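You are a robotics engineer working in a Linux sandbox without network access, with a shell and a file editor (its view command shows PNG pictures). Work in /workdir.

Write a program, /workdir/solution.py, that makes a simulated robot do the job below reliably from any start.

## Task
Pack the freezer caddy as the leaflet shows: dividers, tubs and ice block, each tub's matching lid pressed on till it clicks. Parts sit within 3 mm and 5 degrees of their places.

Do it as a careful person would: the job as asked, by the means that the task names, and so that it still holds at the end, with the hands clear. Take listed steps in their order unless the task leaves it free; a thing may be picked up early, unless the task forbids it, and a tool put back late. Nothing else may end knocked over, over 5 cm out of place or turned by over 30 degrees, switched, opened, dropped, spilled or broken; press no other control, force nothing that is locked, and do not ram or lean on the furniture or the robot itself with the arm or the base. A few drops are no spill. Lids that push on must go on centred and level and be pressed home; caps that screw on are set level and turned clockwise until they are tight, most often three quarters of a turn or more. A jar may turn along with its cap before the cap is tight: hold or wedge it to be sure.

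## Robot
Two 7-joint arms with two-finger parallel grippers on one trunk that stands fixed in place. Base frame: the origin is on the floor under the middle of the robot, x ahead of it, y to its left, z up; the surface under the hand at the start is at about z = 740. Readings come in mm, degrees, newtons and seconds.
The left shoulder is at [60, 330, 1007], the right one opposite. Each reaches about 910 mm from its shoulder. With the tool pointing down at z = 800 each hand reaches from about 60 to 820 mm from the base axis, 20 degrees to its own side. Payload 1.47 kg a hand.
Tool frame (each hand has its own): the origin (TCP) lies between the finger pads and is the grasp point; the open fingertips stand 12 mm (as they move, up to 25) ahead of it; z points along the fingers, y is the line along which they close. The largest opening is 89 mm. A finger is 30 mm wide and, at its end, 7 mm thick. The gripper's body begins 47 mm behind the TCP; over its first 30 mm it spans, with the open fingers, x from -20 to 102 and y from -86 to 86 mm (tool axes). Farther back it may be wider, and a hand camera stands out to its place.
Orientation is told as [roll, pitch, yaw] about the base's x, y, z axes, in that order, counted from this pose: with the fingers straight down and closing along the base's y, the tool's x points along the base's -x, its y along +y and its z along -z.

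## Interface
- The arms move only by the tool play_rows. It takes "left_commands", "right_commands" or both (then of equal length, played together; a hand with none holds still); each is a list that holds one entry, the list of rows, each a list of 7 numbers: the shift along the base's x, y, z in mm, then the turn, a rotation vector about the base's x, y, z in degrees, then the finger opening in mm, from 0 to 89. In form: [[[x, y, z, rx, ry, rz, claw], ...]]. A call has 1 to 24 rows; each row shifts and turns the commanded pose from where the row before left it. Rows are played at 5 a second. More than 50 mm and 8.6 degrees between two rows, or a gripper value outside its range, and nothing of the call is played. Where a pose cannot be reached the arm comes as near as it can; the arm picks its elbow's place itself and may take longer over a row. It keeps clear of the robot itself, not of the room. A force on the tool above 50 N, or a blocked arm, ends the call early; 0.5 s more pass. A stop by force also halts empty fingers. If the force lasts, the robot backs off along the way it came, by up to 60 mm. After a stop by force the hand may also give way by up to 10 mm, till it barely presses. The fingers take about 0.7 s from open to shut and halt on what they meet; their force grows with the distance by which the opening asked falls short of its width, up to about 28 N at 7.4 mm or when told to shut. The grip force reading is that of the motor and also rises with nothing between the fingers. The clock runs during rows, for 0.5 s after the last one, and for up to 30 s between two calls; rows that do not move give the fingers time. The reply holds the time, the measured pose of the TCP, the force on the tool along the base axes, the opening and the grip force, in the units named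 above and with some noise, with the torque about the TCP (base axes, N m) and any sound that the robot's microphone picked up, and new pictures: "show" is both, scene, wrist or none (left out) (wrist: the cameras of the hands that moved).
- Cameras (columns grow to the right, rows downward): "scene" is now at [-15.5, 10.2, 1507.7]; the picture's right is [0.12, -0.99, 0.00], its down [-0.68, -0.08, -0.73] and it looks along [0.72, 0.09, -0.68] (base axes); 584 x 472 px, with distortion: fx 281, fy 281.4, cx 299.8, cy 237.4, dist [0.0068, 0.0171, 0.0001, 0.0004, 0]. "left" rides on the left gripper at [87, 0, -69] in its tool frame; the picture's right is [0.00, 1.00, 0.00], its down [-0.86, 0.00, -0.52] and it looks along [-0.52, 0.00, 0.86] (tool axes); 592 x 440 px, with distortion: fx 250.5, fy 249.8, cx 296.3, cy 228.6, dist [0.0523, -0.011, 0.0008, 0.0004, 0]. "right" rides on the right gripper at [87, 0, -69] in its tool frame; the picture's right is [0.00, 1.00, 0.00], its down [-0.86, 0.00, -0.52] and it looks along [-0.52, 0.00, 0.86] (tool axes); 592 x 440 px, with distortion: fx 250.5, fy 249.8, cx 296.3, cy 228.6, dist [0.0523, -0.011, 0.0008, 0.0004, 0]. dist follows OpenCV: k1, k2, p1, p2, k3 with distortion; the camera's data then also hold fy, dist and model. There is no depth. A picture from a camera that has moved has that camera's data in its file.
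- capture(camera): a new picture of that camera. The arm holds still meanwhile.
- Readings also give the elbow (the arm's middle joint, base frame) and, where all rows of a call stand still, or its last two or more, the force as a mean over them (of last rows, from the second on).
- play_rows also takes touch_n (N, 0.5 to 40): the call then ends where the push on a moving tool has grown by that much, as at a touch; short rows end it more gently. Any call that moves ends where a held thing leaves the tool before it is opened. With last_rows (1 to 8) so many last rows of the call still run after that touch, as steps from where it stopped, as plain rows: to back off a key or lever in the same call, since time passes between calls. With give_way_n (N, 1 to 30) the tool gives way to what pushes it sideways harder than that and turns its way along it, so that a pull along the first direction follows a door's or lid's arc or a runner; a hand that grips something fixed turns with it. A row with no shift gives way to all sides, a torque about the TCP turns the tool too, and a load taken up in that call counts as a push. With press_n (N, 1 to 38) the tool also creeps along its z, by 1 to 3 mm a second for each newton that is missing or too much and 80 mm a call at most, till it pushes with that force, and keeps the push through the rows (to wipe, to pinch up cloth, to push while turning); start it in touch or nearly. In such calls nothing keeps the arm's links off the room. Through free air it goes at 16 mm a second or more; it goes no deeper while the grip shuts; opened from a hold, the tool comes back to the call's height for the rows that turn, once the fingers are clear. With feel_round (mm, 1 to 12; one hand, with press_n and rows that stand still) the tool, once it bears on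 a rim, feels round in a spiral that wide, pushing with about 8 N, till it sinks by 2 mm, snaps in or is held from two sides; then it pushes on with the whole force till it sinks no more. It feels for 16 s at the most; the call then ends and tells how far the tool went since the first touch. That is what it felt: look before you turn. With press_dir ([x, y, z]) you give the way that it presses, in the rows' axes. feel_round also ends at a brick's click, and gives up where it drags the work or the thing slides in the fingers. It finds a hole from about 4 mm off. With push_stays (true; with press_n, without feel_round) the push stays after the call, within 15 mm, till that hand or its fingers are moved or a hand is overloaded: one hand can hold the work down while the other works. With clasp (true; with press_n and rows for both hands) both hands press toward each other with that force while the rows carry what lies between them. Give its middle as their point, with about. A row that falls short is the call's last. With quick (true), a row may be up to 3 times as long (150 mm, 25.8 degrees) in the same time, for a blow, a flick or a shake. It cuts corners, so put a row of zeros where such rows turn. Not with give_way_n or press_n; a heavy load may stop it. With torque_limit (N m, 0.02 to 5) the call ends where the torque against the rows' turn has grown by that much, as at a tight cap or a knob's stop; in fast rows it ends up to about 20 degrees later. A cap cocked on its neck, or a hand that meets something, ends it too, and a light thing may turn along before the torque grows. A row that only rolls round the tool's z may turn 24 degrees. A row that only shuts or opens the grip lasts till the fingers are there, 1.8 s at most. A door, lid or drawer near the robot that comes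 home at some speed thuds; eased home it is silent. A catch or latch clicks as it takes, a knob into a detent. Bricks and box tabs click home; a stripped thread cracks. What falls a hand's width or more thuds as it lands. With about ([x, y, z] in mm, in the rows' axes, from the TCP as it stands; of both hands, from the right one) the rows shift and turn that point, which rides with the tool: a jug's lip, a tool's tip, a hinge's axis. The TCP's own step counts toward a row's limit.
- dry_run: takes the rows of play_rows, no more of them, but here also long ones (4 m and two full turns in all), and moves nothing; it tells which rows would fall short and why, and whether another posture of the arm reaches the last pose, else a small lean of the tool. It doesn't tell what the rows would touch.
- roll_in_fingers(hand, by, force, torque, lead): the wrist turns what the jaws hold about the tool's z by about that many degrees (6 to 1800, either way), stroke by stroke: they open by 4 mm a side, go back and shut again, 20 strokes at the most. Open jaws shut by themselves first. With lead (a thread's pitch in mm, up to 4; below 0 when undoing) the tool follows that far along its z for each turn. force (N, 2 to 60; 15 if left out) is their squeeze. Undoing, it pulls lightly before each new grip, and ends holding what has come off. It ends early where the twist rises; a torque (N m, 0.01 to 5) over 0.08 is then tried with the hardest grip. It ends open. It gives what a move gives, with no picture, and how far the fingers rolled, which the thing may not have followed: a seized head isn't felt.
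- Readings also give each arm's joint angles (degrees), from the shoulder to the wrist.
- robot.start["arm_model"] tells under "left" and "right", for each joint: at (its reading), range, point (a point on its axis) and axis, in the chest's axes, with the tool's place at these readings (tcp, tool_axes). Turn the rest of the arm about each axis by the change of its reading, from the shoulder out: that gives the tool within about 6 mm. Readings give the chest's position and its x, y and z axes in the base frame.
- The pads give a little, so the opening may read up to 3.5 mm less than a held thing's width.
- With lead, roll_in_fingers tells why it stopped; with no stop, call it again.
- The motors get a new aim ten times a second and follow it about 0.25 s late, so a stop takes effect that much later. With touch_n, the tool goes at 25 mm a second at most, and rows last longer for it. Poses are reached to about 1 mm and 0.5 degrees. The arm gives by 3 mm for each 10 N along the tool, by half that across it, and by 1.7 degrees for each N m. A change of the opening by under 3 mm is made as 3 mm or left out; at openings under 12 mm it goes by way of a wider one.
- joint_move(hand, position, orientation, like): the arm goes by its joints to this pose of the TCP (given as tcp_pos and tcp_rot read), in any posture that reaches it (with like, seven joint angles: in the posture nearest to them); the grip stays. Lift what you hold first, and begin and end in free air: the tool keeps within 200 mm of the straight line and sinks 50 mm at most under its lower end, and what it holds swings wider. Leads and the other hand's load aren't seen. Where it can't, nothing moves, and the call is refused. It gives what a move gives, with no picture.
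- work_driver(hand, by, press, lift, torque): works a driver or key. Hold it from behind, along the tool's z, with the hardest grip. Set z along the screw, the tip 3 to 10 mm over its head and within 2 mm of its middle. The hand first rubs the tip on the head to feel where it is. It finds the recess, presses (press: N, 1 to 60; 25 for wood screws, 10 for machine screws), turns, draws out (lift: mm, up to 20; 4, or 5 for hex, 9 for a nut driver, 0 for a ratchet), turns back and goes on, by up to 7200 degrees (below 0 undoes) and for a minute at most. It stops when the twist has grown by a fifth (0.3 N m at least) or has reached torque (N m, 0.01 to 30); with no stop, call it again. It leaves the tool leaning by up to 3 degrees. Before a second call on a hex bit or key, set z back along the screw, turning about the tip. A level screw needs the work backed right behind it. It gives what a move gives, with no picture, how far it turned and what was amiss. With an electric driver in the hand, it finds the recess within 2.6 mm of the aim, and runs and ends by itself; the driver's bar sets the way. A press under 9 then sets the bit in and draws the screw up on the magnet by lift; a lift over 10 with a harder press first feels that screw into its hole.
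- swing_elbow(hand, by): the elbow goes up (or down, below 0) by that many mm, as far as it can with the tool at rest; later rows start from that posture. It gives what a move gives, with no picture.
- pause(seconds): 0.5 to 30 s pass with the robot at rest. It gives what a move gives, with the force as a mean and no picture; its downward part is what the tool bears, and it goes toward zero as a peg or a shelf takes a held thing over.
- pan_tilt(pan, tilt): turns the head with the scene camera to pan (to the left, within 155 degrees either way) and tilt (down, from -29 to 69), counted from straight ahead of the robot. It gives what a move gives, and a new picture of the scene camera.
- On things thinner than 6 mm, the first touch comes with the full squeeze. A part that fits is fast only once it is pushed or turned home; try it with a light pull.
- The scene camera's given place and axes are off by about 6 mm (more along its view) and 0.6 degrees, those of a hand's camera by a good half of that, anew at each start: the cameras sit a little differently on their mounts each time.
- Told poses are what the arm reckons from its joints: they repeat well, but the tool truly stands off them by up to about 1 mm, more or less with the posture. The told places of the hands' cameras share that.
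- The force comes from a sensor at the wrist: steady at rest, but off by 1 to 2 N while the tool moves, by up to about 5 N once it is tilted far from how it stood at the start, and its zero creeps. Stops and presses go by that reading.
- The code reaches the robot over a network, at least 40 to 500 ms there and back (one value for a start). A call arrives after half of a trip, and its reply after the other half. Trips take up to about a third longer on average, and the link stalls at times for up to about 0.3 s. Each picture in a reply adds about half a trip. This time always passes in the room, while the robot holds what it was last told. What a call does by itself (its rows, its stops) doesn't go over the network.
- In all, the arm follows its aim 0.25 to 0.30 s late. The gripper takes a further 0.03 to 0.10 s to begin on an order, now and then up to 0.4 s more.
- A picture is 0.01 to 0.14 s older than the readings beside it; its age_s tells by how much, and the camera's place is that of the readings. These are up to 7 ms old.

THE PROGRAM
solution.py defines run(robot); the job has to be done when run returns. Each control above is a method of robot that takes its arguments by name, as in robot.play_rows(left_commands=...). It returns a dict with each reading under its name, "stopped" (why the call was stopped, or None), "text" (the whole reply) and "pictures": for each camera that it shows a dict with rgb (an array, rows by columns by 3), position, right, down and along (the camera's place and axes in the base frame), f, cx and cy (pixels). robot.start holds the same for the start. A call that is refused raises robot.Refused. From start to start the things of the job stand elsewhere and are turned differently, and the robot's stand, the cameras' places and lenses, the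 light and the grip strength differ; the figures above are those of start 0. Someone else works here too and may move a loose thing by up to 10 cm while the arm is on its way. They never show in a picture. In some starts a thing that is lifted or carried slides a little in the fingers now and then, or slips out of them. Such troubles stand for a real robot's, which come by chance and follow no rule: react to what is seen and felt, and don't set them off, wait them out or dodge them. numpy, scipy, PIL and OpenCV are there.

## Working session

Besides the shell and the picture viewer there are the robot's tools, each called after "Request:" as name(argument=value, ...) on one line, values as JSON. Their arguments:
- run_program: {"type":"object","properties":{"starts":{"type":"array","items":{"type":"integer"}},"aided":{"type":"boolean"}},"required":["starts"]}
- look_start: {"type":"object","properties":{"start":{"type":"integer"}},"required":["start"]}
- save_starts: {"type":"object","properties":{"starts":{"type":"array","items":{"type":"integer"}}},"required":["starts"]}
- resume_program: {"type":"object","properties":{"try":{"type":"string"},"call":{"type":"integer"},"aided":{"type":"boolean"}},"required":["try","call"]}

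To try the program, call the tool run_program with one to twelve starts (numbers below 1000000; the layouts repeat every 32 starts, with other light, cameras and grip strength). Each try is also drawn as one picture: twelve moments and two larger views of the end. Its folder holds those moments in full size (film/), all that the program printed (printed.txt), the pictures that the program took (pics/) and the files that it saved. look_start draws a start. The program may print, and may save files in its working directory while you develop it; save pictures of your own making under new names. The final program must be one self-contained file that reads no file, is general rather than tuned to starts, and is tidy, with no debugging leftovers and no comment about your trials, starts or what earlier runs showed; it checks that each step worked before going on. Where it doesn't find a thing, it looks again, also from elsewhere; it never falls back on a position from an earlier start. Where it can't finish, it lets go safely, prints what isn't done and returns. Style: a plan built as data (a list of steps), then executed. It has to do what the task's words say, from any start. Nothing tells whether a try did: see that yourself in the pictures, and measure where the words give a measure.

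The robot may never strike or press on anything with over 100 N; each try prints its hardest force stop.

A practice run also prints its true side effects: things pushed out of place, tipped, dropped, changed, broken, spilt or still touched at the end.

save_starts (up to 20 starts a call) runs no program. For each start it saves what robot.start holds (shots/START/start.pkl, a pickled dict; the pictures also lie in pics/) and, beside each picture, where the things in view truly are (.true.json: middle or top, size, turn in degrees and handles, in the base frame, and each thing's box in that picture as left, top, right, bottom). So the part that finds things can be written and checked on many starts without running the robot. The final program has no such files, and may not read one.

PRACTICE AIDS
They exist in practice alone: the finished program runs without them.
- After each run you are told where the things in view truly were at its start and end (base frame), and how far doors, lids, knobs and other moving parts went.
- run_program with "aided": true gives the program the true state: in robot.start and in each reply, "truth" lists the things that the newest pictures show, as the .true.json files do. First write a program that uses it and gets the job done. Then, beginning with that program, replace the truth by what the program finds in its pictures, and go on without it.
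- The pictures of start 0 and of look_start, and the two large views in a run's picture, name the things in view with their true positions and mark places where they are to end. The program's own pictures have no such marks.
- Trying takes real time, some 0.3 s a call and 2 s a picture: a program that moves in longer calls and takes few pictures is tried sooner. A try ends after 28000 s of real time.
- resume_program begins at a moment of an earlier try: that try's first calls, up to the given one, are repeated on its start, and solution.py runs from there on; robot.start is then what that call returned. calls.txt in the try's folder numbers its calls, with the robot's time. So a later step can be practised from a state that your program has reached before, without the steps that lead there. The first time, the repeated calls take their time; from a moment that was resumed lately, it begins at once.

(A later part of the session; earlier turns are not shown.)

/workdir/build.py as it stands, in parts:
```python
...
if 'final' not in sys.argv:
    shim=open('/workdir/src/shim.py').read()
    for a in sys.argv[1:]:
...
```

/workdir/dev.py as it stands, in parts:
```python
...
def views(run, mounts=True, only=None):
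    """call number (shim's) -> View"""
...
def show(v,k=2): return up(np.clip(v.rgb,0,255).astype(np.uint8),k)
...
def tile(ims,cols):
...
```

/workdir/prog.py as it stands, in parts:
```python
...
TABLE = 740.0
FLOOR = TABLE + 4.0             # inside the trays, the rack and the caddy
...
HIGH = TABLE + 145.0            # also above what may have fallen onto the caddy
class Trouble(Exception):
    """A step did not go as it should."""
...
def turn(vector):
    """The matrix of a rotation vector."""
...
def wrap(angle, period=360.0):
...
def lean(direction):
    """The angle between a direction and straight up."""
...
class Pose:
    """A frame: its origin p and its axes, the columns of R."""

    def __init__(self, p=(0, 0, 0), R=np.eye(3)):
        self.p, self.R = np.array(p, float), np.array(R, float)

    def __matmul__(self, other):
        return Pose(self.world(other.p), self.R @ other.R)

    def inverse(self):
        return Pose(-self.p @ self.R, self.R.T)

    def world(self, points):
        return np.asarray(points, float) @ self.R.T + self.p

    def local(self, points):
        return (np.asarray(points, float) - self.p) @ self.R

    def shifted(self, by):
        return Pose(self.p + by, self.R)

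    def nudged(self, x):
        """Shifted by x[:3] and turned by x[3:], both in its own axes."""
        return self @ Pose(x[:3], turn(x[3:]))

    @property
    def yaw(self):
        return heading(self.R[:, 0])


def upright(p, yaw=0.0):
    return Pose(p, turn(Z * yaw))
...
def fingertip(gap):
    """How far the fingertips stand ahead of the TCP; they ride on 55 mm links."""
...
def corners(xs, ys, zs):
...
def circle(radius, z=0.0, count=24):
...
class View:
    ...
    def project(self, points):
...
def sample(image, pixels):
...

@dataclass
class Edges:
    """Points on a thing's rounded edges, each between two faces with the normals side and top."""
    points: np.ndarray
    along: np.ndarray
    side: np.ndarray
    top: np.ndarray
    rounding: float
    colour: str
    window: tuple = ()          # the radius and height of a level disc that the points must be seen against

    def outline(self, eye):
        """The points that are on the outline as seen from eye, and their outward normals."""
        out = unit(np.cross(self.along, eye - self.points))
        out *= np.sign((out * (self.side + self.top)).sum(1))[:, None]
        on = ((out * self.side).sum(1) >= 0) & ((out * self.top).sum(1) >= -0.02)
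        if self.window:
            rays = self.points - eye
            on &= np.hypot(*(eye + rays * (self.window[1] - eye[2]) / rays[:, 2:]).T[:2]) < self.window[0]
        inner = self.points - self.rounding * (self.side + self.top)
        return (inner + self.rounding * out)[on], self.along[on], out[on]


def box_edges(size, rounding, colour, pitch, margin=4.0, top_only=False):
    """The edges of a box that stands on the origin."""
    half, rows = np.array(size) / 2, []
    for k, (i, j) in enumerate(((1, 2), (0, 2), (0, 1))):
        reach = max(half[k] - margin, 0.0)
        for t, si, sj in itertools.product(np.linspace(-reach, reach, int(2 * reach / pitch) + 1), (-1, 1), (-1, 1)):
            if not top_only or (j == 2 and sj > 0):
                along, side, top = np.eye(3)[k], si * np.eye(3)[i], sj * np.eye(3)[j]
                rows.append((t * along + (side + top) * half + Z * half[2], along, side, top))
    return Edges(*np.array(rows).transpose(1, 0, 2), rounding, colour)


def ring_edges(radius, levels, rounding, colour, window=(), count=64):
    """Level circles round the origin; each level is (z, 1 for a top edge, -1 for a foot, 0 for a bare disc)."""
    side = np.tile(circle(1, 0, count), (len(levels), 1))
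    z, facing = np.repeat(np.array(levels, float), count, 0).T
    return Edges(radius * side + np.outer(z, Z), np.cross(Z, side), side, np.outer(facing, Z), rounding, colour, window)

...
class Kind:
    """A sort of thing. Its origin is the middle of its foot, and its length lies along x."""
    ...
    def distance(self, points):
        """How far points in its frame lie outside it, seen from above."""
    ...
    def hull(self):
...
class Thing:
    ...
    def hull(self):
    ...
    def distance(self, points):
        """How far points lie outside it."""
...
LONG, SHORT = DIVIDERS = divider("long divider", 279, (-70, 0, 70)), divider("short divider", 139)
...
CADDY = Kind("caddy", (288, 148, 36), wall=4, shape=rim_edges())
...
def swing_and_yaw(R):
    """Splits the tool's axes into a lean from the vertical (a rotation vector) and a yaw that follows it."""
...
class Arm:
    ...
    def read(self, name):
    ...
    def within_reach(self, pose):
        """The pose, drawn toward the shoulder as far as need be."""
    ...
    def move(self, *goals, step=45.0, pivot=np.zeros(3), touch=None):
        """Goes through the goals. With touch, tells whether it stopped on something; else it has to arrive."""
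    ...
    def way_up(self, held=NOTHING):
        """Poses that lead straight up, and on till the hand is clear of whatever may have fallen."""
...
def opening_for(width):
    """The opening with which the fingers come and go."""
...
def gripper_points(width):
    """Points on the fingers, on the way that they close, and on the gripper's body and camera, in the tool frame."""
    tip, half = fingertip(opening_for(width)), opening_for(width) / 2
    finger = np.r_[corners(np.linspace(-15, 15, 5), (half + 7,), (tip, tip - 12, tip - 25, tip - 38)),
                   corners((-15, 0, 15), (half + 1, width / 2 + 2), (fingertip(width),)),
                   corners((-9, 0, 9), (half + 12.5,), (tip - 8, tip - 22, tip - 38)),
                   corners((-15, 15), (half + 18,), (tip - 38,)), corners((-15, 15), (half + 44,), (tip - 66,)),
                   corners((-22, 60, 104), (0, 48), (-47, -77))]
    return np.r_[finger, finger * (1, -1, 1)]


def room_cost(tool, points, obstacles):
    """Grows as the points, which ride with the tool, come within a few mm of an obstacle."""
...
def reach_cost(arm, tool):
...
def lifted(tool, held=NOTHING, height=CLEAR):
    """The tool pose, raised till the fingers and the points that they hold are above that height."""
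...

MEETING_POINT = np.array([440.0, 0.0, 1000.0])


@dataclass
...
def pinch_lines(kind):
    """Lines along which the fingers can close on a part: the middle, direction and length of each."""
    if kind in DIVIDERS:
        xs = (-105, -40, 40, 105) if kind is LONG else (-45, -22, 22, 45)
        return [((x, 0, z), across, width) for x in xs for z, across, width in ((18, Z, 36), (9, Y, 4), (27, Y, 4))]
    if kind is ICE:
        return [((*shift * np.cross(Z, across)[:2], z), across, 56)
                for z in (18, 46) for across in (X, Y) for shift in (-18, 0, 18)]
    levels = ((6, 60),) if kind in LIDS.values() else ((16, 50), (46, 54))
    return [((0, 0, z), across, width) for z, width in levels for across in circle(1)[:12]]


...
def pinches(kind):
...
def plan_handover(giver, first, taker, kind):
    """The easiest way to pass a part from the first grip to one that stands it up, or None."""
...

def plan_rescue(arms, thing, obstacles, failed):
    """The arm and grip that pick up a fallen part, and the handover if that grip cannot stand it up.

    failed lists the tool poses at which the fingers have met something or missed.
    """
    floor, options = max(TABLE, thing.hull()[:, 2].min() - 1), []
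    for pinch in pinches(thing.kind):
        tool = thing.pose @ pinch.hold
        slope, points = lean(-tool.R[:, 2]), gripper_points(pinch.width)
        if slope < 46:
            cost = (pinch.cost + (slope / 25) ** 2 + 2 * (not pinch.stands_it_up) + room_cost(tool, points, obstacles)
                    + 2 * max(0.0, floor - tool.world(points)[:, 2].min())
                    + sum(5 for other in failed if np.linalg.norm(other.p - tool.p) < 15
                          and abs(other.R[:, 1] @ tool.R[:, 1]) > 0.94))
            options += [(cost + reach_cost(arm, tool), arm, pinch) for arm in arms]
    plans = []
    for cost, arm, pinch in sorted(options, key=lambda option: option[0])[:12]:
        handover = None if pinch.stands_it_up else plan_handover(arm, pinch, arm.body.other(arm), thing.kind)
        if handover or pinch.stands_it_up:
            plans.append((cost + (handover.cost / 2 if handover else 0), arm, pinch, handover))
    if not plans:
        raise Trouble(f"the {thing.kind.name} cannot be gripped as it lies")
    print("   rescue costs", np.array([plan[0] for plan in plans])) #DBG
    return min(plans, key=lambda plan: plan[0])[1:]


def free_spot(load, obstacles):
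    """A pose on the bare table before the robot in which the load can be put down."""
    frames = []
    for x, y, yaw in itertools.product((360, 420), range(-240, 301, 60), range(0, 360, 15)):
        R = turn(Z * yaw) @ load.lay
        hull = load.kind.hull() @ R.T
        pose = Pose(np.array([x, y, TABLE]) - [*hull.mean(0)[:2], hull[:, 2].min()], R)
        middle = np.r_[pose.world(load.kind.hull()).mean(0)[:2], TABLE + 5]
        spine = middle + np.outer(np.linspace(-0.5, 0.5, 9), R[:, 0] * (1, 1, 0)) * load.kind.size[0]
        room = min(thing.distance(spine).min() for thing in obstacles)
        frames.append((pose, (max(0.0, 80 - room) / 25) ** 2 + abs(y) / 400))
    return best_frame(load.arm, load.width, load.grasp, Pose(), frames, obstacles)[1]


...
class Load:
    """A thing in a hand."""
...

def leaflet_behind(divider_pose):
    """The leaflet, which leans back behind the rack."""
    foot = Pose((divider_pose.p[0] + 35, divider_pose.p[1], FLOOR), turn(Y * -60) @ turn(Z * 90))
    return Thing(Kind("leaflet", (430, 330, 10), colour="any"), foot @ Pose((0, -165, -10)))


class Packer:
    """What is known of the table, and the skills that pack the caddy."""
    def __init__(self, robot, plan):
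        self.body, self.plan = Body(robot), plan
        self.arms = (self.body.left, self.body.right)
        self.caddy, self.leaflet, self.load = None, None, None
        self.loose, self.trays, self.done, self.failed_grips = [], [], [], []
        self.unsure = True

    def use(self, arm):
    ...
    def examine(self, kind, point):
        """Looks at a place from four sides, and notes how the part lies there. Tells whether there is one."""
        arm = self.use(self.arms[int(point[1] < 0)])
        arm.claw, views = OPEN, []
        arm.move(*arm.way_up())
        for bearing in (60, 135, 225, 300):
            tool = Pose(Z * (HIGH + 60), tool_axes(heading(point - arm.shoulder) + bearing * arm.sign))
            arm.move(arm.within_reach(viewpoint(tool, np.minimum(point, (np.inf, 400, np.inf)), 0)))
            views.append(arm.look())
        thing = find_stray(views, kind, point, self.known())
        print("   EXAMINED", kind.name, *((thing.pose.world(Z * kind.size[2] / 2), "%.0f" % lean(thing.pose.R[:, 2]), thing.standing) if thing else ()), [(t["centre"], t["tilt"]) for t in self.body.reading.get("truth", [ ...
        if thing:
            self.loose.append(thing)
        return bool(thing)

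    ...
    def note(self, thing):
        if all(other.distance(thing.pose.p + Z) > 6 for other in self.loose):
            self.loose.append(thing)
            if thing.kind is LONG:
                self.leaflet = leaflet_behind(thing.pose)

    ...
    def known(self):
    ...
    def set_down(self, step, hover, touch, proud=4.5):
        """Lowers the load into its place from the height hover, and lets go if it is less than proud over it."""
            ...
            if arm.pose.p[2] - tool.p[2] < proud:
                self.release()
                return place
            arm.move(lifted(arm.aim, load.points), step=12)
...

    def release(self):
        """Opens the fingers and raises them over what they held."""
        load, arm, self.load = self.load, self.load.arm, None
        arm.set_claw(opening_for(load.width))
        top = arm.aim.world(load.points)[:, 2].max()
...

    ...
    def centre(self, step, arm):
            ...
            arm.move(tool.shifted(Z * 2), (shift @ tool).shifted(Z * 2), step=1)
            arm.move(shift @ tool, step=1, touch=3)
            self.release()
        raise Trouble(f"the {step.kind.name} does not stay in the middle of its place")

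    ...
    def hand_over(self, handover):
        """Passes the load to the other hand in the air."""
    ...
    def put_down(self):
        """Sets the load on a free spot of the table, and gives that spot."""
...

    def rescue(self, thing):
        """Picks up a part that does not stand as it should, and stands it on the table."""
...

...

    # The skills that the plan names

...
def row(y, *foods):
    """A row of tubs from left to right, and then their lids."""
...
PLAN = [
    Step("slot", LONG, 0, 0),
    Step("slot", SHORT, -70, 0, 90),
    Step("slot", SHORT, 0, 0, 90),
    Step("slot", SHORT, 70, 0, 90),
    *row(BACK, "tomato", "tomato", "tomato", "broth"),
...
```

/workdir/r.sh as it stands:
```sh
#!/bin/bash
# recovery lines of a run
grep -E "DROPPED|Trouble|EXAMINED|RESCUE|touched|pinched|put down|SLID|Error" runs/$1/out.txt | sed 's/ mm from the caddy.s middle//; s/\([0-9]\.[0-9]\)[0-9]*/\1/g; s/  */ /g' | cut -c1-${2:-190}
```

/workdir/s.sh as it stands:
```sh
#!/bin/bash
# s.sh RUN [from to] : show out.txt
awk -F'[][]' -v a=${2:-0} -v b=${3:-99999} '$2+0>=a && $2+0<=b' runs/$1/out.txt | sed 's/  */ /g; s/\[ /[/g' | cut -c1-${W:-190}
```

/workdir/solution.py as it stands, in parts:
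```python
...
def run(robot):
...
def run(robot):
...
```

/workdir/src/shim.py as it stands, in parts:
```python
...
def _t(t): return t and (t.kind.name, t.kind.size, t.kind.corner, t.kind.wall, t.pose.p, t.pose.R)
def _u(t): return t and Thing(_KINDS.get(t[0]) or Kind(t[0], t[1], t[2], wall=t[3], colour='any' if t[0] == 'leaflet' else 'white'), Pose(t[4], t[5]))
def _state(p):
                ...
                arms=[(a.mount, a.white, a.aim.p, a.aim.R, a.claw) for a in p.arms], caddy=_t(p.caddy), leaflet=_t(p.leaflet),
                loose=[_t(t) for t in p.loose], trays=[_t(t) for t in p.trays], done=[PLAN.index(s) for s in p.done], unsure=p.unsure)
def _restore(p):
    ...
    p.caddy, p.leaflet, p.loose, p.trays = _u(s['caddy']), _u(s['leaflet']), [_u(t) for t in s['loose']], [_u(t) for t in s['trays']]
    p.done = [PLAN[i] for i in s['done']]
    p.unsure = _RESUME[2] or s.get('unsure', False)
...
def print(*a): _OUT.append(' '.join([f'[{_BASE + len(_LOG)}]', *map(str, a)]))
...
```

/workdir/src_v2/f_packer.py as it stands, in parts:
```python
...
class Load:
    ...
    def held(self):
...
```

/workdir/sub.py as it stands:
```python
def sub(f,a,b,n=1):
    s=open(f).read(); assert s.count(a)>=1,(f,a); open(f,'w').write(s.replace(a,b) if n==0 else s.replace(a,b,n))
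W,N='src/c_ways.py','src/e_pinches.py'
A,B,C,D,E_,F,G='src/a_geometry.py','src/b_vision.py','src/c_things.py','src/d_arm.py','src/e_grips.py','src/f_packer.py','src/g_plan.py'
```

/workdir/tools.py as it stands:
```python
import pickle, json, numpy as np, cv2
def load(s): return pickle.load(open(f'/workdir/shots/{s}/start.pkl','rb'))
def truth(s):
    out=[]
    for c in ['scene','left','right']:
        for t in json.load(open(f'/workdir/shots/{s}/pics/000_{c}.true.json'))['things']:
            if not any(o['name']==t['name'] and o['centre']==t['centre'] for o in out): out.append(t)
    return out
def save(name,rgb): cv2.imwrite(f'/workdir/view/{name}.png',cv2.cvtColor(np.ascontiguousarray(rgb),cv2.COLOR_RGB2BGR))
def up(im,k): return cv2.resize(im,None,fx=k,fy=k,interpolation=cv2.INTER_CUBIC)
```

```bash
cd /workdir && python3 - <<'E'
from dev import *
V=list(views('022_start43',only=range(110,122)).values())[-4:]
save('a',tile([show(v,1) for v in V],2))
E
grep -n "rack" -r shots/0/pics/*.true.json | head -3; python3 - <<'E'
import json
t=json.load(open('/workdir/shots/11/pics/000_scene.true.json'))
for x in (t if isinstance(t,list) else t['things']): print({k:v for k,v in x.items() if k not in('box',)})
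E
```

```text
{'name': 'freezer caddy', 'centre': [524.0, 111.0, 758.0], 'size': [288.0, 148.0, 36.0], 'yaw': 175.0, 'tilt': 0, 'foot_top_z': [740.0, 776.0]}
{'name': 'long divider', 'centre': [794.0, 41.0, 762.0], 'size': [279.0, 4.0, 36.0], 'yaw': -89.0, 'tilt': 0, 'foot_top_z': [744.0, 780.0]}
{'name': 'short divider', 'centre': [720.0, 117.0, 762.0], 'size': [139.0, 4.0, 36.0], 'yaw': -89.0, 'tilt': 0, 'foot_top_z': [744.0, 780.0]}
{'name': 'short divider', 'centre': [724.0, -39.0, 762.0], 'size': [139.0, 4.0, 36.0], 'yaw': -89.0, 'tilt': 0, 'foot_top_z': [744.0, 780.0]}
{'name': 'short divider', 'centre': [760.0, -38.0, 762.0], 'size': [139.0, 4.0, 36.0], 'yaw': -89.0, 'tilt': 0, 'foot_top_z': [744.0, 780.0]}
{'name': 'frozen tomato tub', 'centre': [658.0, 354.0, 772.0], 'size': [54.0, 54.0, 56.0], 'yaw': -91.0, 'tilt': 0, 'foot_top_z': [744.0, 800.0]}
{'name': 'frozen tomato tub', 'centre': [566.0, 447.0, 772.0], 'size': [54.0, 54.0, 56.0], 'yaw': -91.0, 'tilt': 0, 'foot_top_z': [744.0, 800.0]}
{'name': 'frozen tomato tub', 'centre': [758.0, 290.0, 772.0], 'size': [54.0, 54.0, 56.0], 'yaw': -40.0, 'tilt': 0, 'foot_top_z': [744.0, 800.0]}
{'name': 'frozen broth tub', 'centre': [565.0, 356.0, 772.0], 'size': [54.0, 54.0, 56.0], 'yaw': -91.0, 'tilt': 0, 'foot_top_z': [744.0, 800.0]}
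{'name': 'frozen spinach tub', 'centre': [651.0, 283.0, 772.0], 'size': [54.0, 54.0, 56.0], 'yaw': -93.0, 'tilt': 0, 'foot_top_z': [744.0, 800.0]}
{'name': 'frozen spinach tub', 'centre': [762.0, 379.0, 772.0], 'size': [54.0, 54.0, 56.0], 'yaw': 36.0, 'tilt': 0, 'foot_top_z': [744.0, 800.0]}
{'name': 'frozen broth tub', 'centre': [659.0, 445.0, 772.0], 'size': [54.0, 54.0, 56.0], 'yaw': -91.0, 'tilt': 0, 'foot_top_z': [744.0, 800.0]}
{'name': 'ice block', 'centre': [563.0, 265.0, 776.0], 'size': [56.0, 56.0, 65.0], 'yaw': -91.0, 'tilt': 0, 'foot_top_z': [744.0, 809.0]}
{'name': 'tub lid', 'centre': [547.0, -366.0, 750.0], 'size': [60.0, 60.0, 12.0], 'yaw': -87.0, 'tilt': 0, 'foot_top_z': [744.0, 756.0]}
{'name': 'tub lid', 'centre': [631.0, -180.0, 750.0], 'size': [60.0, 60.0, 12.0], 'yaw': -87.0, 'tilt': 0, 'foot_top_z': [744.0, 756.0]}
{'name': 'tub lid', 'centre': [717.0, -225.0, 750.0], 'size': [60.0, 60.0, 12.0], 'yaw': 14.0, 'tilt': 0, 'foot_top_z': [744.0, 756.0]}
```

View /workdir/view/a.png

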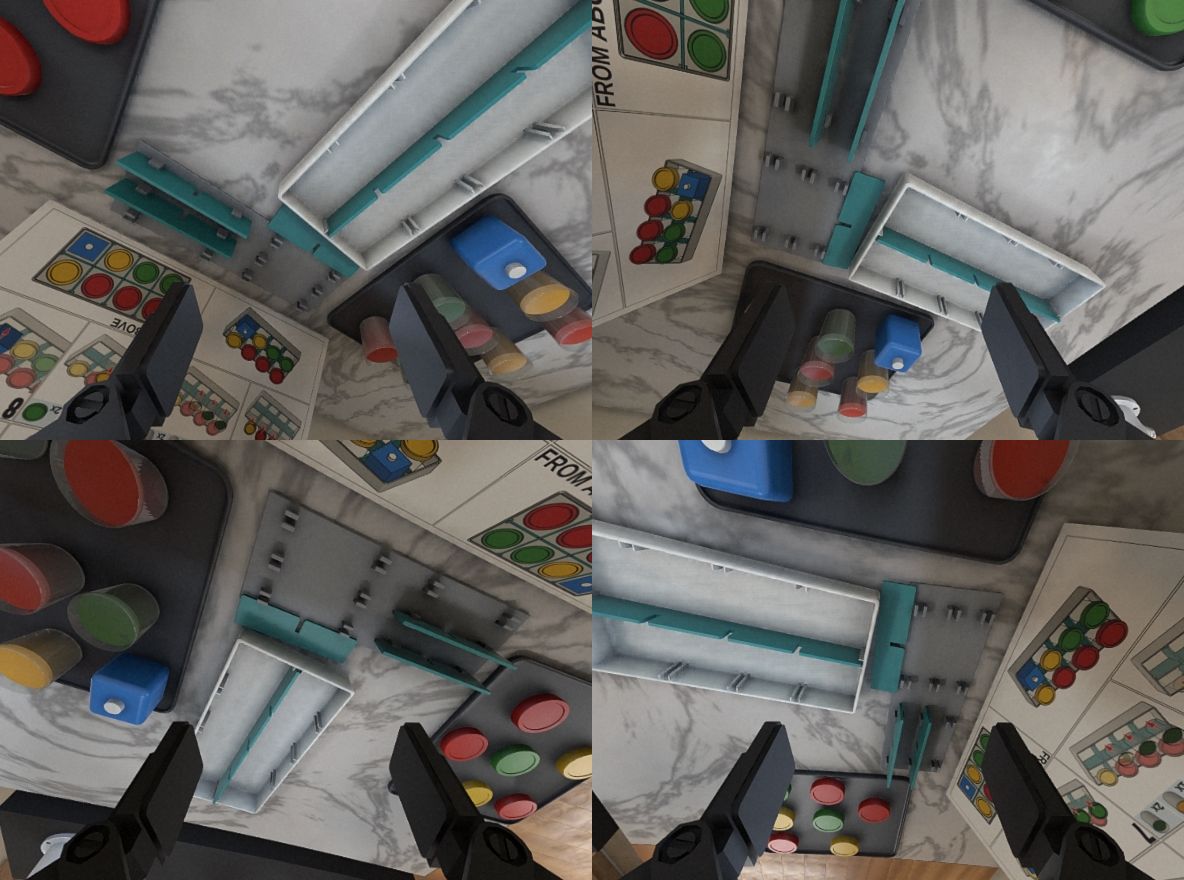

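```bash
cd /workdir && W=130 ./s.sh 022_start41 408 442 | sed 's/\([0-9]\.[0-9]\)[0-9]*/\1/g'; W=130 ./s.sh 022_start40 318 352 | sed 's/\([0-9]\.[0-9]\)[0-9]*/\1/g' | head -12; for s in 32 33 34 35 36 37 38 39 40 41 42; do echo $s $(grep -c lowered runs/022_start$s/out.txt) $(grep -c gripped runs/022_start$s/out.txt) $(grep -c "take " runs/022_start$s/out.txt) $(grep -c unwound runs/022_start$s/out.txt); done
```

```text
[411] pressed 8 [0.3 0.6 -1.9] [-0.9 -0.1 19.1]
[412] height 0.6
[413] STEP 16 the green lid at -35, -35 mm from the caddy's middle
[413] take right cost 9.5 at [490.7 -127.4 744. ] tilt [0. 10. 0.] -40.0
[415] spot [0.8 0.8 -0.4 0. ] 1.0 64
[418] spot [-0.8 -0.0 -0.3 0. ] 0.9 65
[419] gripped 58.8 27.5 [0.5 0.5 2.6] [0.6 1.1 1.6]
[423] in hand [0.0 -1.3 0.0 0. 0. -0.0] 0.9 46 slid [0.4 -1.2 -1.2 0. -2.1 -0.0] 0.9 [0.7 1.1]
[423] caddy [-0.4 0.7 -0.5 -0.0] 0.9 139 [0.1 0.0 0.0]
[423] tub [-0.1 0.5 -1.3] 1.0 64
[425] in hand [0.1 0.3 -0.1 0. 0. 0.0] 0.9 43 slid [0.5 0.4 -1.4 0. -1.8 0.0] 0.9 [0.8 1.2]
[426] lowered [0.1 0.2 5.7 ] [0.2 0.0 -0.2] [0.1 0.2 -0.5]
[429] in hand [-0.3 -0.1 -0.1 0. 0. -0.0] 0.9 44 slid [0.1 -0.0 -1.7 0. -2.3 0.0] 0.9 [0.7 1.2 ]
[429] caddy [0.1 0.1 -0.5 -0.0] 0.9 137 [0.1 0.0 0.0]
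[429] tub [-0.5 0.8 -1.3] 1.0 64
[431] in hand [0.3 0.1 -0.2 0. 0. 0.0] 0.8 42 slid [0.9 0.1 -1.8 0. -2.1 0.0] 0.9 [0.8 1.2]
[432] lowered [0.2 0.5 5.8 ] [0.1 -0.1 0.3] [0. 0.1 -0.5]
[435] in hand [-0.3 0.2 -0.1 0. 0. 0.0] 0.9 44 slid [0.0 0.3 -1.4 0. -2.0 0.0] 0.9 [0.7 1.1]
[435] caddy [-0.2 0.2 -0.7 0.0] 0.9 136 [0.1 0.0 0.0]
[435] tub [-1.0 1.3 -1.5] 1.0 64
[437] in hand [0.8 0.3 0.2 0. 0. 0.0] 0.9 43 slid [1.2 0.4 -1.1 0. -2.2 0.0] 0.9 [0.8 1.3 ]
[438] lowered [0.2 0.1 5.9 ] [0.0 0.1 -0.0] [0. 0.2 -1. ]
[439] Trouble with the green lid at -35, -35 mm from the caddy's middle: the green lid does not go into its place
[442] put down [360. -0. 740.] [0.2 -0.3 -0.2 ] [-0.2 -0.2 0. ]
[319] pressed 7 [0.5 0.3 -1.7] [-0.4 -0.9 20.7]
[320] height -0.4
[321] STEP 11 the yellow lid at 105, 35 mm from the caddy's middle
[321] take right cost 0.1 at [550.3 -317.0 744. ] tilt [0. 0. 0.] 180.0
[323] spot [-0.2 0. -0.7 0. ] 1.0 72
[325] Trouble with the yellow lid at 105, 35 mm from the caddy's middle: the fingers met something beside the yellow lid
[343] sighting yellow lid [542. -356. 754.] 0.8
[343] sighting yellow lid [430. -640. 774.] 0.3
[343] sighting yellow lid [458. -572. 814.] 0.2
[352] sighting yellow lid [542. -364. 754.] 0.7
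[352] sighting yellow lid [514. -432. 854.] 0.1
[352] sighting yellow lid [514. -296. 854.] 0.0
32 20 23 22 0
33 19 21 20 0
34 20 22 19 0
35 20 20 19 0
36 19 20 19 0
37 22 23 20 0
38 19 21 19 0
39 19 26 19 0
40 20 21 20 0
41 22 22 20 0
42 20 21 19 0
```

```bash
cd /workdir && python3 - <<'E'
from dev import *
V=list(views('022_start43',only=range(110,122)).values())[-4:]
fr=upright((794.3,40.5,0),-89)   # x along (to the right), y to the back
ims=[]
for v,z in ((V[2],758),(V[3],758),(V[1],744),(V[3],744)):
    u,w=np.meshgrid(np.arange(-180,180,0.5),np.arange(50,-130,-0.5))
    px=v.project(fr.world(np.dstack([u,w,np.full(u.shape,z)])))
    im=np.clip(sample(v.rgb,px)*1.6,0,255).astype(np.uint8).copy()
    for a in range(-150,151,50): cv2.line(im,(int((a+180)*2),0),(int((a+180)*2),12),(255,255,0),1)
    for b in (0,-36,-72): cv2.line(im,(0,int((50-b)*2)),(30,int((50-b)*2)),(255,255,0),1)
    for a in (-125,-31,31,125):
        for b in (0,-36,-72):
            if z==758: cv2.rectangle(im,(int((a-5+180)*2),int((50-b-7)*2)),(int((a+5+180)*2),int((50-b+7)*2)),(255,0,255),1)
    if z==744: cv2.rectangle(im,(int((-150+180)*2),int((50-18)*2)),(int((150+180)*2),int((50+90)*2)),(255,0,255),1)
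    ims.append(im)
save('a',tile(ims,2))
E
```

```text
(no output)
```

View /workdir/view/a.png

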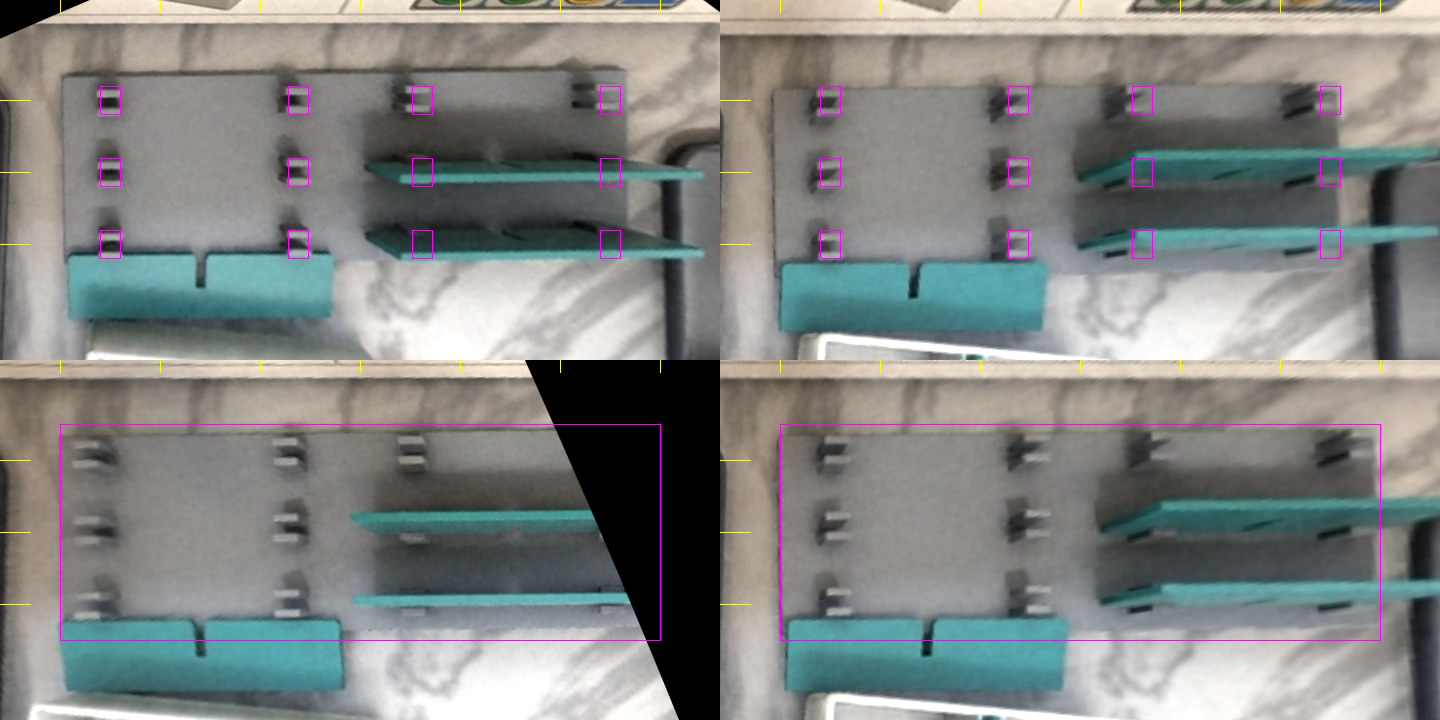

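```bash
cd /workdir && cp -r src src_v3 && python3 - <<'E'
from sub import *
sub(E_,"corners((-15, 0, 15), (half + 1, width / 2 + 2), (fingertip(width),))","corners(np.linspace(-15, 15, 5), (half + 1, width / 2 + 2), (fingertip(width),))")
sub(N,'''        xs = (-105, -40, 40, 105) if kind is LONG else (-45, -22, 22, 45)
        return [((x, 0, z), across, width) for x in xs for z, across, width in ((18, Z, 36), (9, Y, 4), (27, Y, 4))]
''','''        xs = np.linspace(-125, 125, 11) if kind is LONG else np.linspace(-57, 57, 7)
        return [((x, 0, z), across, width) for x in xs for z, across, width in ((18, Z, 36), (9, Y, 4), (27, Y, 4))]
    if kind is CADDY:
        return [(middle, Y, 4) for middle in corners((-105, -35, 35, 105), (-72, 72), (30,))]
''')
s=open(N).read()
a=s.index('def plan_rescue'); b=s.index('def free_spot')
s=s[:a]+'''@dataclass
class Rescue:
    """A way to pick up a thing however it lies."""
    thing: Thing
    pose: Pose                  # the thing's, once it has settled between the pads
    arm: Arm
    pinch: Pinch
    cost: float
    blockers: list              # what has to be moved out of the fingers' way first
    handover: Handover = None


def rescue_options(arms, thing, fixed, movable, failed):
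    """All pinches from above. failed lists the tool poses at which the fingers have met something or missed."""
    floor = np.clip(thing.hull()[:, 2].min() - 1, TABLE, FLOOR)
    for pinch in pinches(thing.kind):
        for roll in (0, -6, 6) if pinch.width < 10 else (0,):
            pose = thing.pose @ Pose(R=turn(X * roll))
            tool, points = pose @ pinch.hold, gripper_points(pinch.width)
            if lean(-tool.R[:, 2]) < 46:
                crowding, rooms = room_cost(tool, points, fixed), [room_cost(tool, points, [other]) for other in movable]
                cost = (pinch.cost + (lean(-tool.R[:, 2]) / 25) ** 2 + (roll / 4) ** 2 + 2 * (not pinch.stands_it_up)
                        + crowding + 8 * (crowding > COLLISION) + sum(min(room, COLLISION) for room in rooms)
                        + 2 * max(0.0, floor - tool.world(points)[:, 2].min())
                        + 5 * sum(np.linalg.norm(other.p - tool.p) < 15 and abs(other.R[:, 1] @ tool.R[:, 1]) > 0.94
                                  for other in failed))
                blockers = [other for other, room in zip(movable, rooms) if room > COLLISION]
                for arm in arms:
                    yield Rescue(thing, pose, arm, pinch, cost + reach_cost(arm, tool), blockers)


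def plan_rescue(arms, thing, fixed, movable, failed):
    """The easiest way to pick up a thing, with a handover if the first grip cannot stand it up."""
    plans = []
    for plan in sorted(rescue_options(arms, thing, fixed, movable, failed), key=lambda plan: plan.cost)[:8]:
        if not plan.pinch.stands_it_up:
            plan.handover = plan_handover(plan.arm, plan.pinch, plan.arm.body.other(plan.arm), thing.kind)
            plan.cost += plan.handover.cost / 2 if plan.handover else np.inf
        plans += [plan] * (plan.cost < 60)
    if not plans:
        raise Trouble(f"the {thing.kind.name} cannot be gripped as it lies")
    print("   rescue costs", np.array([plan.cost for plan in plans])) #DBG
    return min(plans, key=lambda plan: plan.cost)


def way_out(caddy, stray, obstacles):
    """The short shift that takes the caddy farthest from a fallen part without running it into something else."""
    def crowding(shift):
        foot = caddy.pose.shifted(shift).world(CADDY.shape[0].points * (1, 1, 0.1))
        return sum(max(0.0, (60 if thing is stray else 5) - thing.distance(foot).min()) for thing in obstacles)

    return min(circle(32), key=crowding)


'''+s[b:]
s=s.replace("MEETING_POINT = np.array([440.0, 0.0, 1000.0])\n","MEETING_POINT = np.array([440.0, 0.0, 1000.0])\nCOLLISION = 3.4                 # the room_cost of fingers that pass within 1.5 mm of something\n")
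open(N,'w').write(s)

sub(F,'''def leaflet_behind(divider_pose):
    """The leaflet, which leans back behind the rack."""
''','''def rack_posts(divider_pose):
    """The posts between which the dividers stand; the long one stands in the last row."""
    last_row = upright(divider_pose.p, wrap(divider_pose.yaw + 90, 180) - 90)
    return [Thing(Kind("post", (10, 14, 14)), last_row @ Pose(foot))
            for foot in corners((-125, -31, 31, 125), (0, -36, -72), (0,))]


def leaflet_behind(divider_pose):
    """The leaflet, which leans back behind the rack."""
''')
sub(F,'''        self.loose, self.trays, self.done, self.failed_grips = [], [], [], []
        self.unsure = True
''','''        self.loose, self.trays, self.posts, self.done, self.failed_grips = [], [], [], [], []
        self.unsure, self.caddy_shifted = True, False
''')
sub(F,"self.leaflet = leaflet_behind(thing.pose)","self.posts, self.leaflet = rack_posts(thing.pose), leaflet_behind(thing.pose)")
s=open(F).read()
a=s.index('    def rescue(self, thing):'); b=s.index('    # The skills that the plan names')
s=s[:a]+'''    def seize(self, thing, plan):
        """Comes down on a thing and pinches it as planned."""
        arm, pinch = self.use(plan.arm), plan.pinch
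        tool = plan.pose @ pinch.hold
        print("   RESCUE", thing.kind.name, arm.side, pinch.hold.p, pinch.width, pinch.depth, *swing_and_yaw(tool.R), *((plan.handover.pinch.hold.p, plan.handover.pinch.depth, "%.1f" % plan.handover.cost) if plan.handover else ())) #DBG
        before = tool @ Pose(-Z * 50)
        self.failed_grips.append(tool)
        arm.claw = opening_for(pinch.width)
        arm.move(*arm.way_up(), arm.within_reach(lifted(before, height=HIGH)))
        if arm.move(before, step=5, touch=5):
            raise Trouble(f"the hand met something over the {thing.kind.name}")
        grasp = self.pinch(arm, plan.pose, pinch)
        self.failed_grips.pop()
        return Load(arm, thing.kind, grasp, arm.gap, plan.pose.R if plan.handover else np.eye(3))

    def plan_for(self, thing, movable=()):
        fixed = [other for other in self.known() + self.posts if other is not thing and other not in movable]
        return plan_rescue(self.arms, thing, fixed, movable, self.failed_grips)

    def rescue(self, plan):
        """Picks up a part and stands it on a free spot of the table."""
        thing, arm = plan.thing, plan.arm
        self.loose.remove(thing)
        self.load = self.seize(plan)
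        arm.move(arm.aim.shifted(Z * 30), step=5)
        if plan.handover:
            arm.move(*arm.way_up(self.load.points))
            self.hand_over(plan.handover)
        self.find_again(Thing(thing.kind, self.put_down()))

    def find_again(self, thing):
        if not self.examine(thing.kind, thing.middle):
            raise Trouble(f"the {thing.kind.name} is not where it should be")

    def shift_caddy(self, stray):
        """Slides the caddy by its wall a little way off a part that has fallen beside it."""
        shift = way_out(self.caddy, stray, self.loose + self.trays + self.posts)
        wall = self.seize(self.plan_for(self.caddy))
        self.caddy_shifted, start = True, wall.arm.pose.p
        try:
            wall.arm.move(wall.arm.aim.shifted(shift), step=4, touch=12)
        finally:
            self.caddy.pose = self.caddy.pose.shifted((wall.arm.pose.p - start) * (1, 1, 0))
            print("   SHIFTED caddy", shift, wall.arm.pose.p - start, wall.arm.force) #DBG
            self.release(wall)

    def tidy(self):
        """Stands up the parts that have fallen, the uppermost first, and makes room for the fingers where need be."""
        for _ in range(6):
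            strays = [thing for thing in self.loose if not thing.standing]
            if not strays:
                return
            stray = max(strays, key=lambda thing: thing.hull()[:, 2].max())
            outside = np.any(np.abs(self.caddy.pose.local(stray.middle)[:2]) > np.array(CADDY.size[:2]) / 2)
            movable = [thing for thing in self.loose if thing.standing]
            plan = self.plan_for(stray, movable + [self.caddy] * (bool(outside) and not self.caddy_shifted))
            if not plan.blockers:
                self.rescue(plan)
                continue
            print("   BLOCKED by", [(thing.kind.name, thing.pose.p) for thing in plan.blockers]) #DBG
            if self.caddy in plan.blockers:
                self.shift_caddy(stray)
            else:
                self.rescue(self.plan_for(plan.blockers[0]))
            self.loose.remove(stray)
            self.find_again(stray)
        raise Trouble("a part does not stay upright")

'''+s[b:]
s=s.replace('''    def seize(self, thing, plan):
        """Comes down on a thing and pinches it as planned."""
        arm, pinch = self.use(plan.arm), plan.pinch
''','''    def seize(self, plan):
        """Comes down on a thing and pinches it as planned."""
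        thing, arm, pinch = plan.thing, self.use(plan.arm), plan.pinch
''')
s=s.replace('''    def release(self):
        """Opens the fingers and raises them over what they held."""
        load, arm, self.load = self.load, self.load.arm, None
''','''    def release(self, load):
        """Opens the fingers and raises them over what they held."""
        arm, self.load = load.arm, None
''')
s=s.replace("                self.release()\n                return place","                self.release(load)\n                return place")
s=s.replace("            arm.move(shift @ tool, step=1, touch=3)\n            self.release()","            arm.move(shift @ tool, step=1, touch=3)\n            self.release(self.load)")
s=s.replace("        self.release()\n        return spot","        self.release(load)\n        return spot")
assert 'self.release()' not in s
s=s.replace("thing.pose.world(Z * kind.size[2] / 2)","thing.middle")
open(F,'w').write(s)
sub(C,'''    @property
    def standing(self):''','''    @property
    def middle(self):
        return self.pose.world(Z * self.kind.size[2] / 2)

    @property
    def standing(self):''')
sub('src/shim.py',"done=[PLAN.index(s) for s in p.done], unsure=p.unsure)","done=[PLAN.index(s) for s in p.done], unsure=p.unsure, posts=[_t(t) for t in p.posts], shifted=p.caddy_shifted)")
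sub('src/shim.py',"    p.done = [PLAN[i]","""    p.posts, p.caddy_shifted = [_u(t) for t in s.get('posts', [])], s.get('shifted', False)
    p.done = [PLAN[i]""")
sub('build.py',"st=S[k]\n","""st=S[k]
            if 'posts' not in st:
                import prog as P; t=[t for t in S[min(k for k in S if k>0)]['loose'] if t[0]=='long divider'][0]
                st['posts']=[('post',(10,14,14),0,0,q.pose.p,q.pose.R) for q in P.rack_posts(P.Pose(t[4],t[5]))]
""")
E
cat m20.py | head -30; sed -i 's/DROPPED|Trouble/DROPPED|BLOCKED|SHIFTED|Trouble/' r.sh; python3 build.py 022_start43:121
```

```text
from dev import *
import st,sys,time,prog
from tools import load
D=pickle.load(open('drops.pkl','rb'))
costs=[]
prog.print=lambda *a: costs.append(a[1]) if 'rescue' in a[0] else None
class Rb: pass
for k in sys.argv[1:]:
    R=pickle.load(open(f'fit_{k}.pkl','rb'))
    for i,pose in R.items():
        g=D[i]
        if i in (4,15,28,39) or g['truth']['tilt']<5: continue
        st.prep(g); K=st.KN[g['kind']]; r=Rb(); r.start=load(int(g['run'].split('start')[1])); b=Body(r)
        p=right_way_round(g['views'],K,pose); known=st.known_of(g)
        for v in g['views']:
            for t in v.truth:
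                if 'caddy' in t['name']: cad=Thing(CADDY,upright((*t['centre'][:2],740),t['yaw']))
        t0=time.time()
        try:
            arm,pinch,h=plan_rescue((b.left,b.right),Thing(K,p),known+[cad],[])
            tool=p@pinch.hold
            print(i,g['kind'][:9],np.int32(g['truth']['centre']),g['truth']['tilt'],arm.side[0],'c%.1f'%min(costs[-1]),'d',pinch.depth,'l%.0f'%lean(-tool.R[:,2]),'room %.1f'%room_cost(tool,gripper_points(pinch.width),known+[cad]),'r%.1f'%reach_cost(arm,tool),*(('H%.1f'%h.cost,h.pinch.depth,'%.0f/%.0f'%(lean(-(h.pose@pinch.hold).R[:,2]),lean(-(h.pose@h.pinch.hold).R[:,2]))) if h else ()),'%.0fs'%(time.time()-t0),flush=True)
        except Trouble as e: print(i,g['kind'],e)
        for v in g['views']: v.rgb=None; v.maps={}
1816 lines
```

```bash
cd /workdir && cat > m22.py <<'E'
# plan the rescue offline from a saved tidy state: m22.py RUN:CALL
import sys,time,subprocess,importlib,numpy as np
from tools import load
for a in sys.argv[1:]:
    subprocess.run(['python3','build.py',a],stdout=subprocess.DEVNULL)
    g={}; exec(open('solution.py').read(),g); g['print']=print; np.set_printoptions(precision=1,suppress=True,linewidth=200)
    class R: pass
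    r=R(); r.start=load(int(a.split('start')[1].split(':')[0])%32); r.Refused=Exception
    p=g['Packer'](g['_Proxy'](r),g['PLAN'])
    for stray in [t for t in p.loose if not t.standing]:
        t0=time.time(); plan=p.plan_for(stray,[t for t in p.loose if t.standing]+[p.caddy]); tool=plan.pose@plan.pinch.hold
        print(a,stray.kind.name,stray.middle,plan.arm.side,plan.pinch.hold.p,plan.pinch.width,plan.pinch.depth,*g['swing_and_yaw'](tool.R),[(t.kind.name,t.pose.p) for t in plan.blockers],'%.0fs'%(time.time()-t0))
        if p.caddy in plan.blockers:
            print('shift',g['way_out'](p.caddy,stray,p.loose+p.trays+p.posts)); q=p.plan_for(p.caddy); tool=q.pose@q.pinch.hold
            print(q.arm.side,q.pinch.hold.p,q.pinch.depth,*g['swing_and_yaw'](tool.R),q.handover)
E
python3 m22.py 022_start43:121 021_start1:97 021_start0:98 022_start32:94 022_start33:503
```

```text
Traceback (most recent call last):
  File "/workdir/m22.py", line 11, in <module>
    t0=time.time(); plan=p.plan_for(stray,[t for t in p.loose if t.standing]+[p.caddy]); tool=plan.pose@plan.pinch.hold
                         ~~~~~~~~~~^^^^^^^^^^^^^^^^^^^^^^^^^^^^^^^^^^^^^^^^^^^^^^^^^^^^
  File "<string>", line 1594, in plan_for
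  File "<string>", line 1180, in plan_rescue
TypeError: can't multiply sequence by non-int of type 'numpy.bool'
```

```bash
cd /workdir && python3 - <<'E'
from sub import *
sub(N,"""        plans += [plan] * (plan.cost < 60)
""","""        if plan.cost < 60:
            plans.append(plan)
""")
sub(F,"""            outside = np.any(np.abs(self.caddy.pose.local(stray.middle)[:2]) > np.array(CADDY.size[:2]) / 2)
            movable = [thing for thing in self.loose if thing.standing]
            plan = self.plan_for(stray, movable + [self.caddy] * (bool(outside) and not self.caddy_shifted))
""","""            movable = [thing for thing in self.loose if thing.standing]
            if not self.caddy_shifted and np.any(2 * np.abs(self.caddy.pose.local(stray.middle)[:2]) > CADDY.size[:2]):
                movable.append(self.caddy)
            plan = self.plan_for(stray, movable)
""")
E
python3 m22.py 022_start43:121 021_start1:97 021_start0:98 022_start32:94 022_start33:503
```

```text
   rescue costs [ 8.2  9.8  9.7 10.7  9.8 12.3 12.3 13.9]
022_start43:121 short divider [695.3 116.8 745.5] left [ 19.  -23.3  18. ] 36 1.2 [-9.5 -0.   0. ] 91.31248753796899 [('caddy', array([527. , 111.7, 740. ]))] 3s
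shift [-32.   0.   0.]
   rescue costs [0.8 0.8 0.9 0.9 0.9 1.  1.  1.2]
left [35.  72.  44.8] 10 [-0.  0.  0.] 175.42505351507376 None
   rescue costs [ 8.7  9.3 10.5  9.6  9.7  9.7 10.7 11.6]
021_start1:97 long divider [690.9 -65.9 745.3] left [100.  -23.3  18. ] 36 1.2 [-6.5 -0.2  0. ] 89.29772118162307 [('short divider', array([720.2,  36.4, 744. ]))] 6s
   rescue costs [8.  8.  8.2 8.3 8.4 8.6 8.6 8.7]
021_start0:98 long divider [715.3  58.9 762.1] left [79.8  0.  45. ] 4 10 [10.  14.8  0. ] 96.7911622557522 [('short divider', array([705.4, 125.7, 744. ]))] 3s
   rescue costs [5.1 5.2 5.6 5.7 5.7 5.8 5.9 5.9]
022_start32:94 long divider [783.5  58.  771.8] left [-129.8    0.    45. ] 4 10 [-2.6 11.6  0. ] 95.61291482319498 [] 3s
   rescue costs [2.3 2.7 4.9 5.  4.5 5.6 5.8 6.2]
022_start33:503 ice block [ 550.  -146.3  788.4] right [ -0.  -28.3  63.9] 56 1.2 [-1.4 -6.9  0. ] -174.02808919377384 [] 2s
```

```bash
cd /workdir && cat > exp9.py <<'E'
ATTEMPTS = 3
_do9 = Packer.do
def _do92(self, step):
    if PLAN.index(step) >= 2: raise Trouble("enough")
    return _do9(self, step)
Packer.do = _do92
E
python3 build.py exp9.py 022_start43:121
```

```text
1826 lines
```

Request:
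resume_program(try="022_start43", call=121, aided=true)

```text
start 43: the program ran to its end; ended at 385 s after 71 calls; force stops 0; side effects: none; picture: runs/023_start43/film.png
truly, at the start (base frame, mm): freezer caddy middle [524.0, 111.0, 758.0], turned 175.0 degrees; long divider middle [794.0, 40.0, 762.0], turned -89.0 degrees; short divider middle [720.0, 116.0, 762.0], turned -89.0 degrees; short divider middle [724.0, -40.0, 762.0], turned -89.0 degrees; short divider middle [760.0, -39.0, 762.0], turned -89.0 degrees; frozen tomato tub middle [658.0, 354.0, 772.0], turned -91.0 degrees; frozen tomato tub middle [567.0, 447.0, 772.0], turned -91.0 degrees; frozen tomato tub middle [758.0, 290.0, 772.0], turned -40.0 degrees; frozen broth tub middle [565.0, 356.0, 772.0], turned -91.0 degrees; frozen spinach tub middle [651.0, 283.0, 772.0], turned -93.0 degrees; frozen spinach tub middle [762.0, 379.0, 772.0], turned 36.0 degrees; frozen broth tub middle [659.0, 445.0, 772.0], turned -91.0 degrees; ice block middle [563.0, 265.0, 776.0], turned -91.0 degrees; tub lid middle [547.0, -367.0, 750.0], turned -87.0 degrees; tub lid middle [631.0, -180.0, 750.0], turned -87.0 degrees; tub lid middle [717.0, -226.0, 750.0], turned 14.0 degrees
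truly, at the end (base frame, mm): freezer caddy middle [494.0, 112.0, 758.0], turned 175.0 degrees; long divider middle [494.0, 112.0, 762.0], turned -5.0 degrees; short divider middle [424.0, 117.0, 762.0], turned 85.0 degrees; short divider middle [724.0, -40.0, 762.0], turned -88.0 degrees; short divider middle [760.0, -39.0, 762.0], turned -88.0 degrees; frozen tomato tub middle [658.0, 354.0, 772.0], turned -91.0 degrees; frozen tomato tub middle [567.0, 447.0, 772.0], turned -91.0 degrees; frozen tomato tub middle [758.0, 290.0, 772.0], turned -40.0 degrees; frozen broth tub middle [565.0, 356.0, 772.0], turned -91.0 degrees; frozen spinach tub middle [651.0, 283.0, 772.0], turned -93.0 degrees; frozen spinach tub middle [762.0, 379.0, 772.0], turned 36.0 degrees; frozen broth tub middle [659.0, 445.0, 772.0], turned -91.0 degrees; ice block middle [563.0, 265.0, 776.0], turned -91.0 degrees; tub lid middle [547.0, -367.0, 750.0], turned -87.0 degrees; tub lid middle [631.0, -180.0, 750.0], turned -87.0 degrees; tub lid middle [717.0, -226.0, 750.0], turned 14.0 degrees
[191] Stopped: enough
[192] Not done: slot the short divider at 0, 0 mm from the caddy's middle; slot the short divider at 70, 0 mm from the caddy's mid
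```

```bash
cd /workdir; W=170 ./s.sh 023_start43 | grep -vE "sighting|elbow" | sed 's/\([0-9]\.[0-9]\)[0-9]*/\1/g' | head -40
```

```text
[121] STEP 1 the short divider at -70, 0 mm from the caddy's middle
[121] rescue costs [8.2 9.8 9.6 10.7 9.8 12.2 12.3 13.8]
[121] BLOCKED by [('caddy', array([527.0, 111.6, 740. ]))]
[121] rescue costs [0.8 0.8 0.8 0.9 0.9 0.9 0.9 1.1]
[121] RESCUE caddy left [35. 72. 44.8] 4 10 [-0. 0. 0.] 175.4
[125] pinched left 4 4.0 [0.7 -0.8 2.3] [0.4 0.1 2.3 ]
[126] SHIFTED caddy [-32. 0. 0.] [-32.3 0.2 0.2] [1.1 -0.8 0.6]
[137] silhouette 0.8 0.8 [695.5 117.0 743.6] 72
[137] outline [-0.1 4.4 0.5 9.1 0.0 0.3] 0.9 443 4
[137] marks [-24.1 24.1]
[137] EXAMINED short divider [695.3 116.9 745.2] 99 False [([694.0, 116.0, 744.0], 98)]
[137] rescue costs [4.7 4.7 6.3 5.2 6.6 5.6 5.7 6.0]
[137] RESCUE short divider left [0. -23.3 18. ] 36 1.2 [-9.1 -0.0 0. ] 91.1 [-57. 0. 41.8] 10 1.7
[141] touched [-0.2 0.6 -0.4] [0.2 -0.6 1.1]
[142] pinched left 36 36.0 [-0.6 -0.2 1.9] [-0.1 0.5 -0.9]
[149] pinched right 4 4.0 [0.5 -2.9 -0.5] [0.3 1.1 0.9]
[155] put down [420. -60. 740.] [0.6 0.4 -1.3] [0.1 0.3 -0.1]
[166] silhouette 0.7 0.7 [421.5 -60.9 757.4] 1
[166] outline [0.1 0.0 1.4 0.5 -0.1 -0.0] 0.9 441 4
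[166] marks [19.1 -19.1]
[166] level [421.0 -61.0 739.7] 0.9 166
[166] EXAMINED short divider [421.0 -61.0 758. ] 0 True [([421.0, -60.0, 758.0], 0)]
[166] take right cost 0.4 at [421.0 -61.0 740. ] tilt [0. 0. 0.] -165.2
[168] spot [-0.0 -0. -0.6 -0.0] 1.0 75
[171] spot [0.3 -0.0 -0.8 0. ] 1.0 76
[172] gripped 4.0 25.3 [-0.1 0.2 -0.4] [0.1 0.1 0.4 ]
[176] in hand [1.9 0.6 -0.2 0. 0. -0.2] 0.9 33
[176] caddy [-0.0 -2.5 -1. -0.2] 0.9 368 [0.1 0.0 0.0]
[178] in hand [0.1 0.0 -0.2 0. 0. 0.1] 1.0 35
[179] lowered [0.1 -0.2 -0.2 ] [-0.0 0.3 0.0] [-0.2 -0.3 1.2]
[184] tips True [0.4 0.3 -0.0] [0. 0. 0.] -94.6
[187] pressed 3 [0.4 0.5 0. ] [-1.8 -2.7 11. ]
[188] height -0.1
[191] caddy [0.1 0.4 -0.9 -0.0] 0.9 272 [0.1 0.0 0.0]
[191] OFF [0.0 -0.0 -0.5 0.0] 1.0 42
[191] STEP 2 the short divider at 0, 0 mm from the caddy's middle
[191] Stopped: enough
[192] Not done: slot the short divider at 0, 0 mm from the caddy's middle; slot the short divider at 70, 0 mm from the caddy's middle; stand the tomato tub at -105, 35 mm
```

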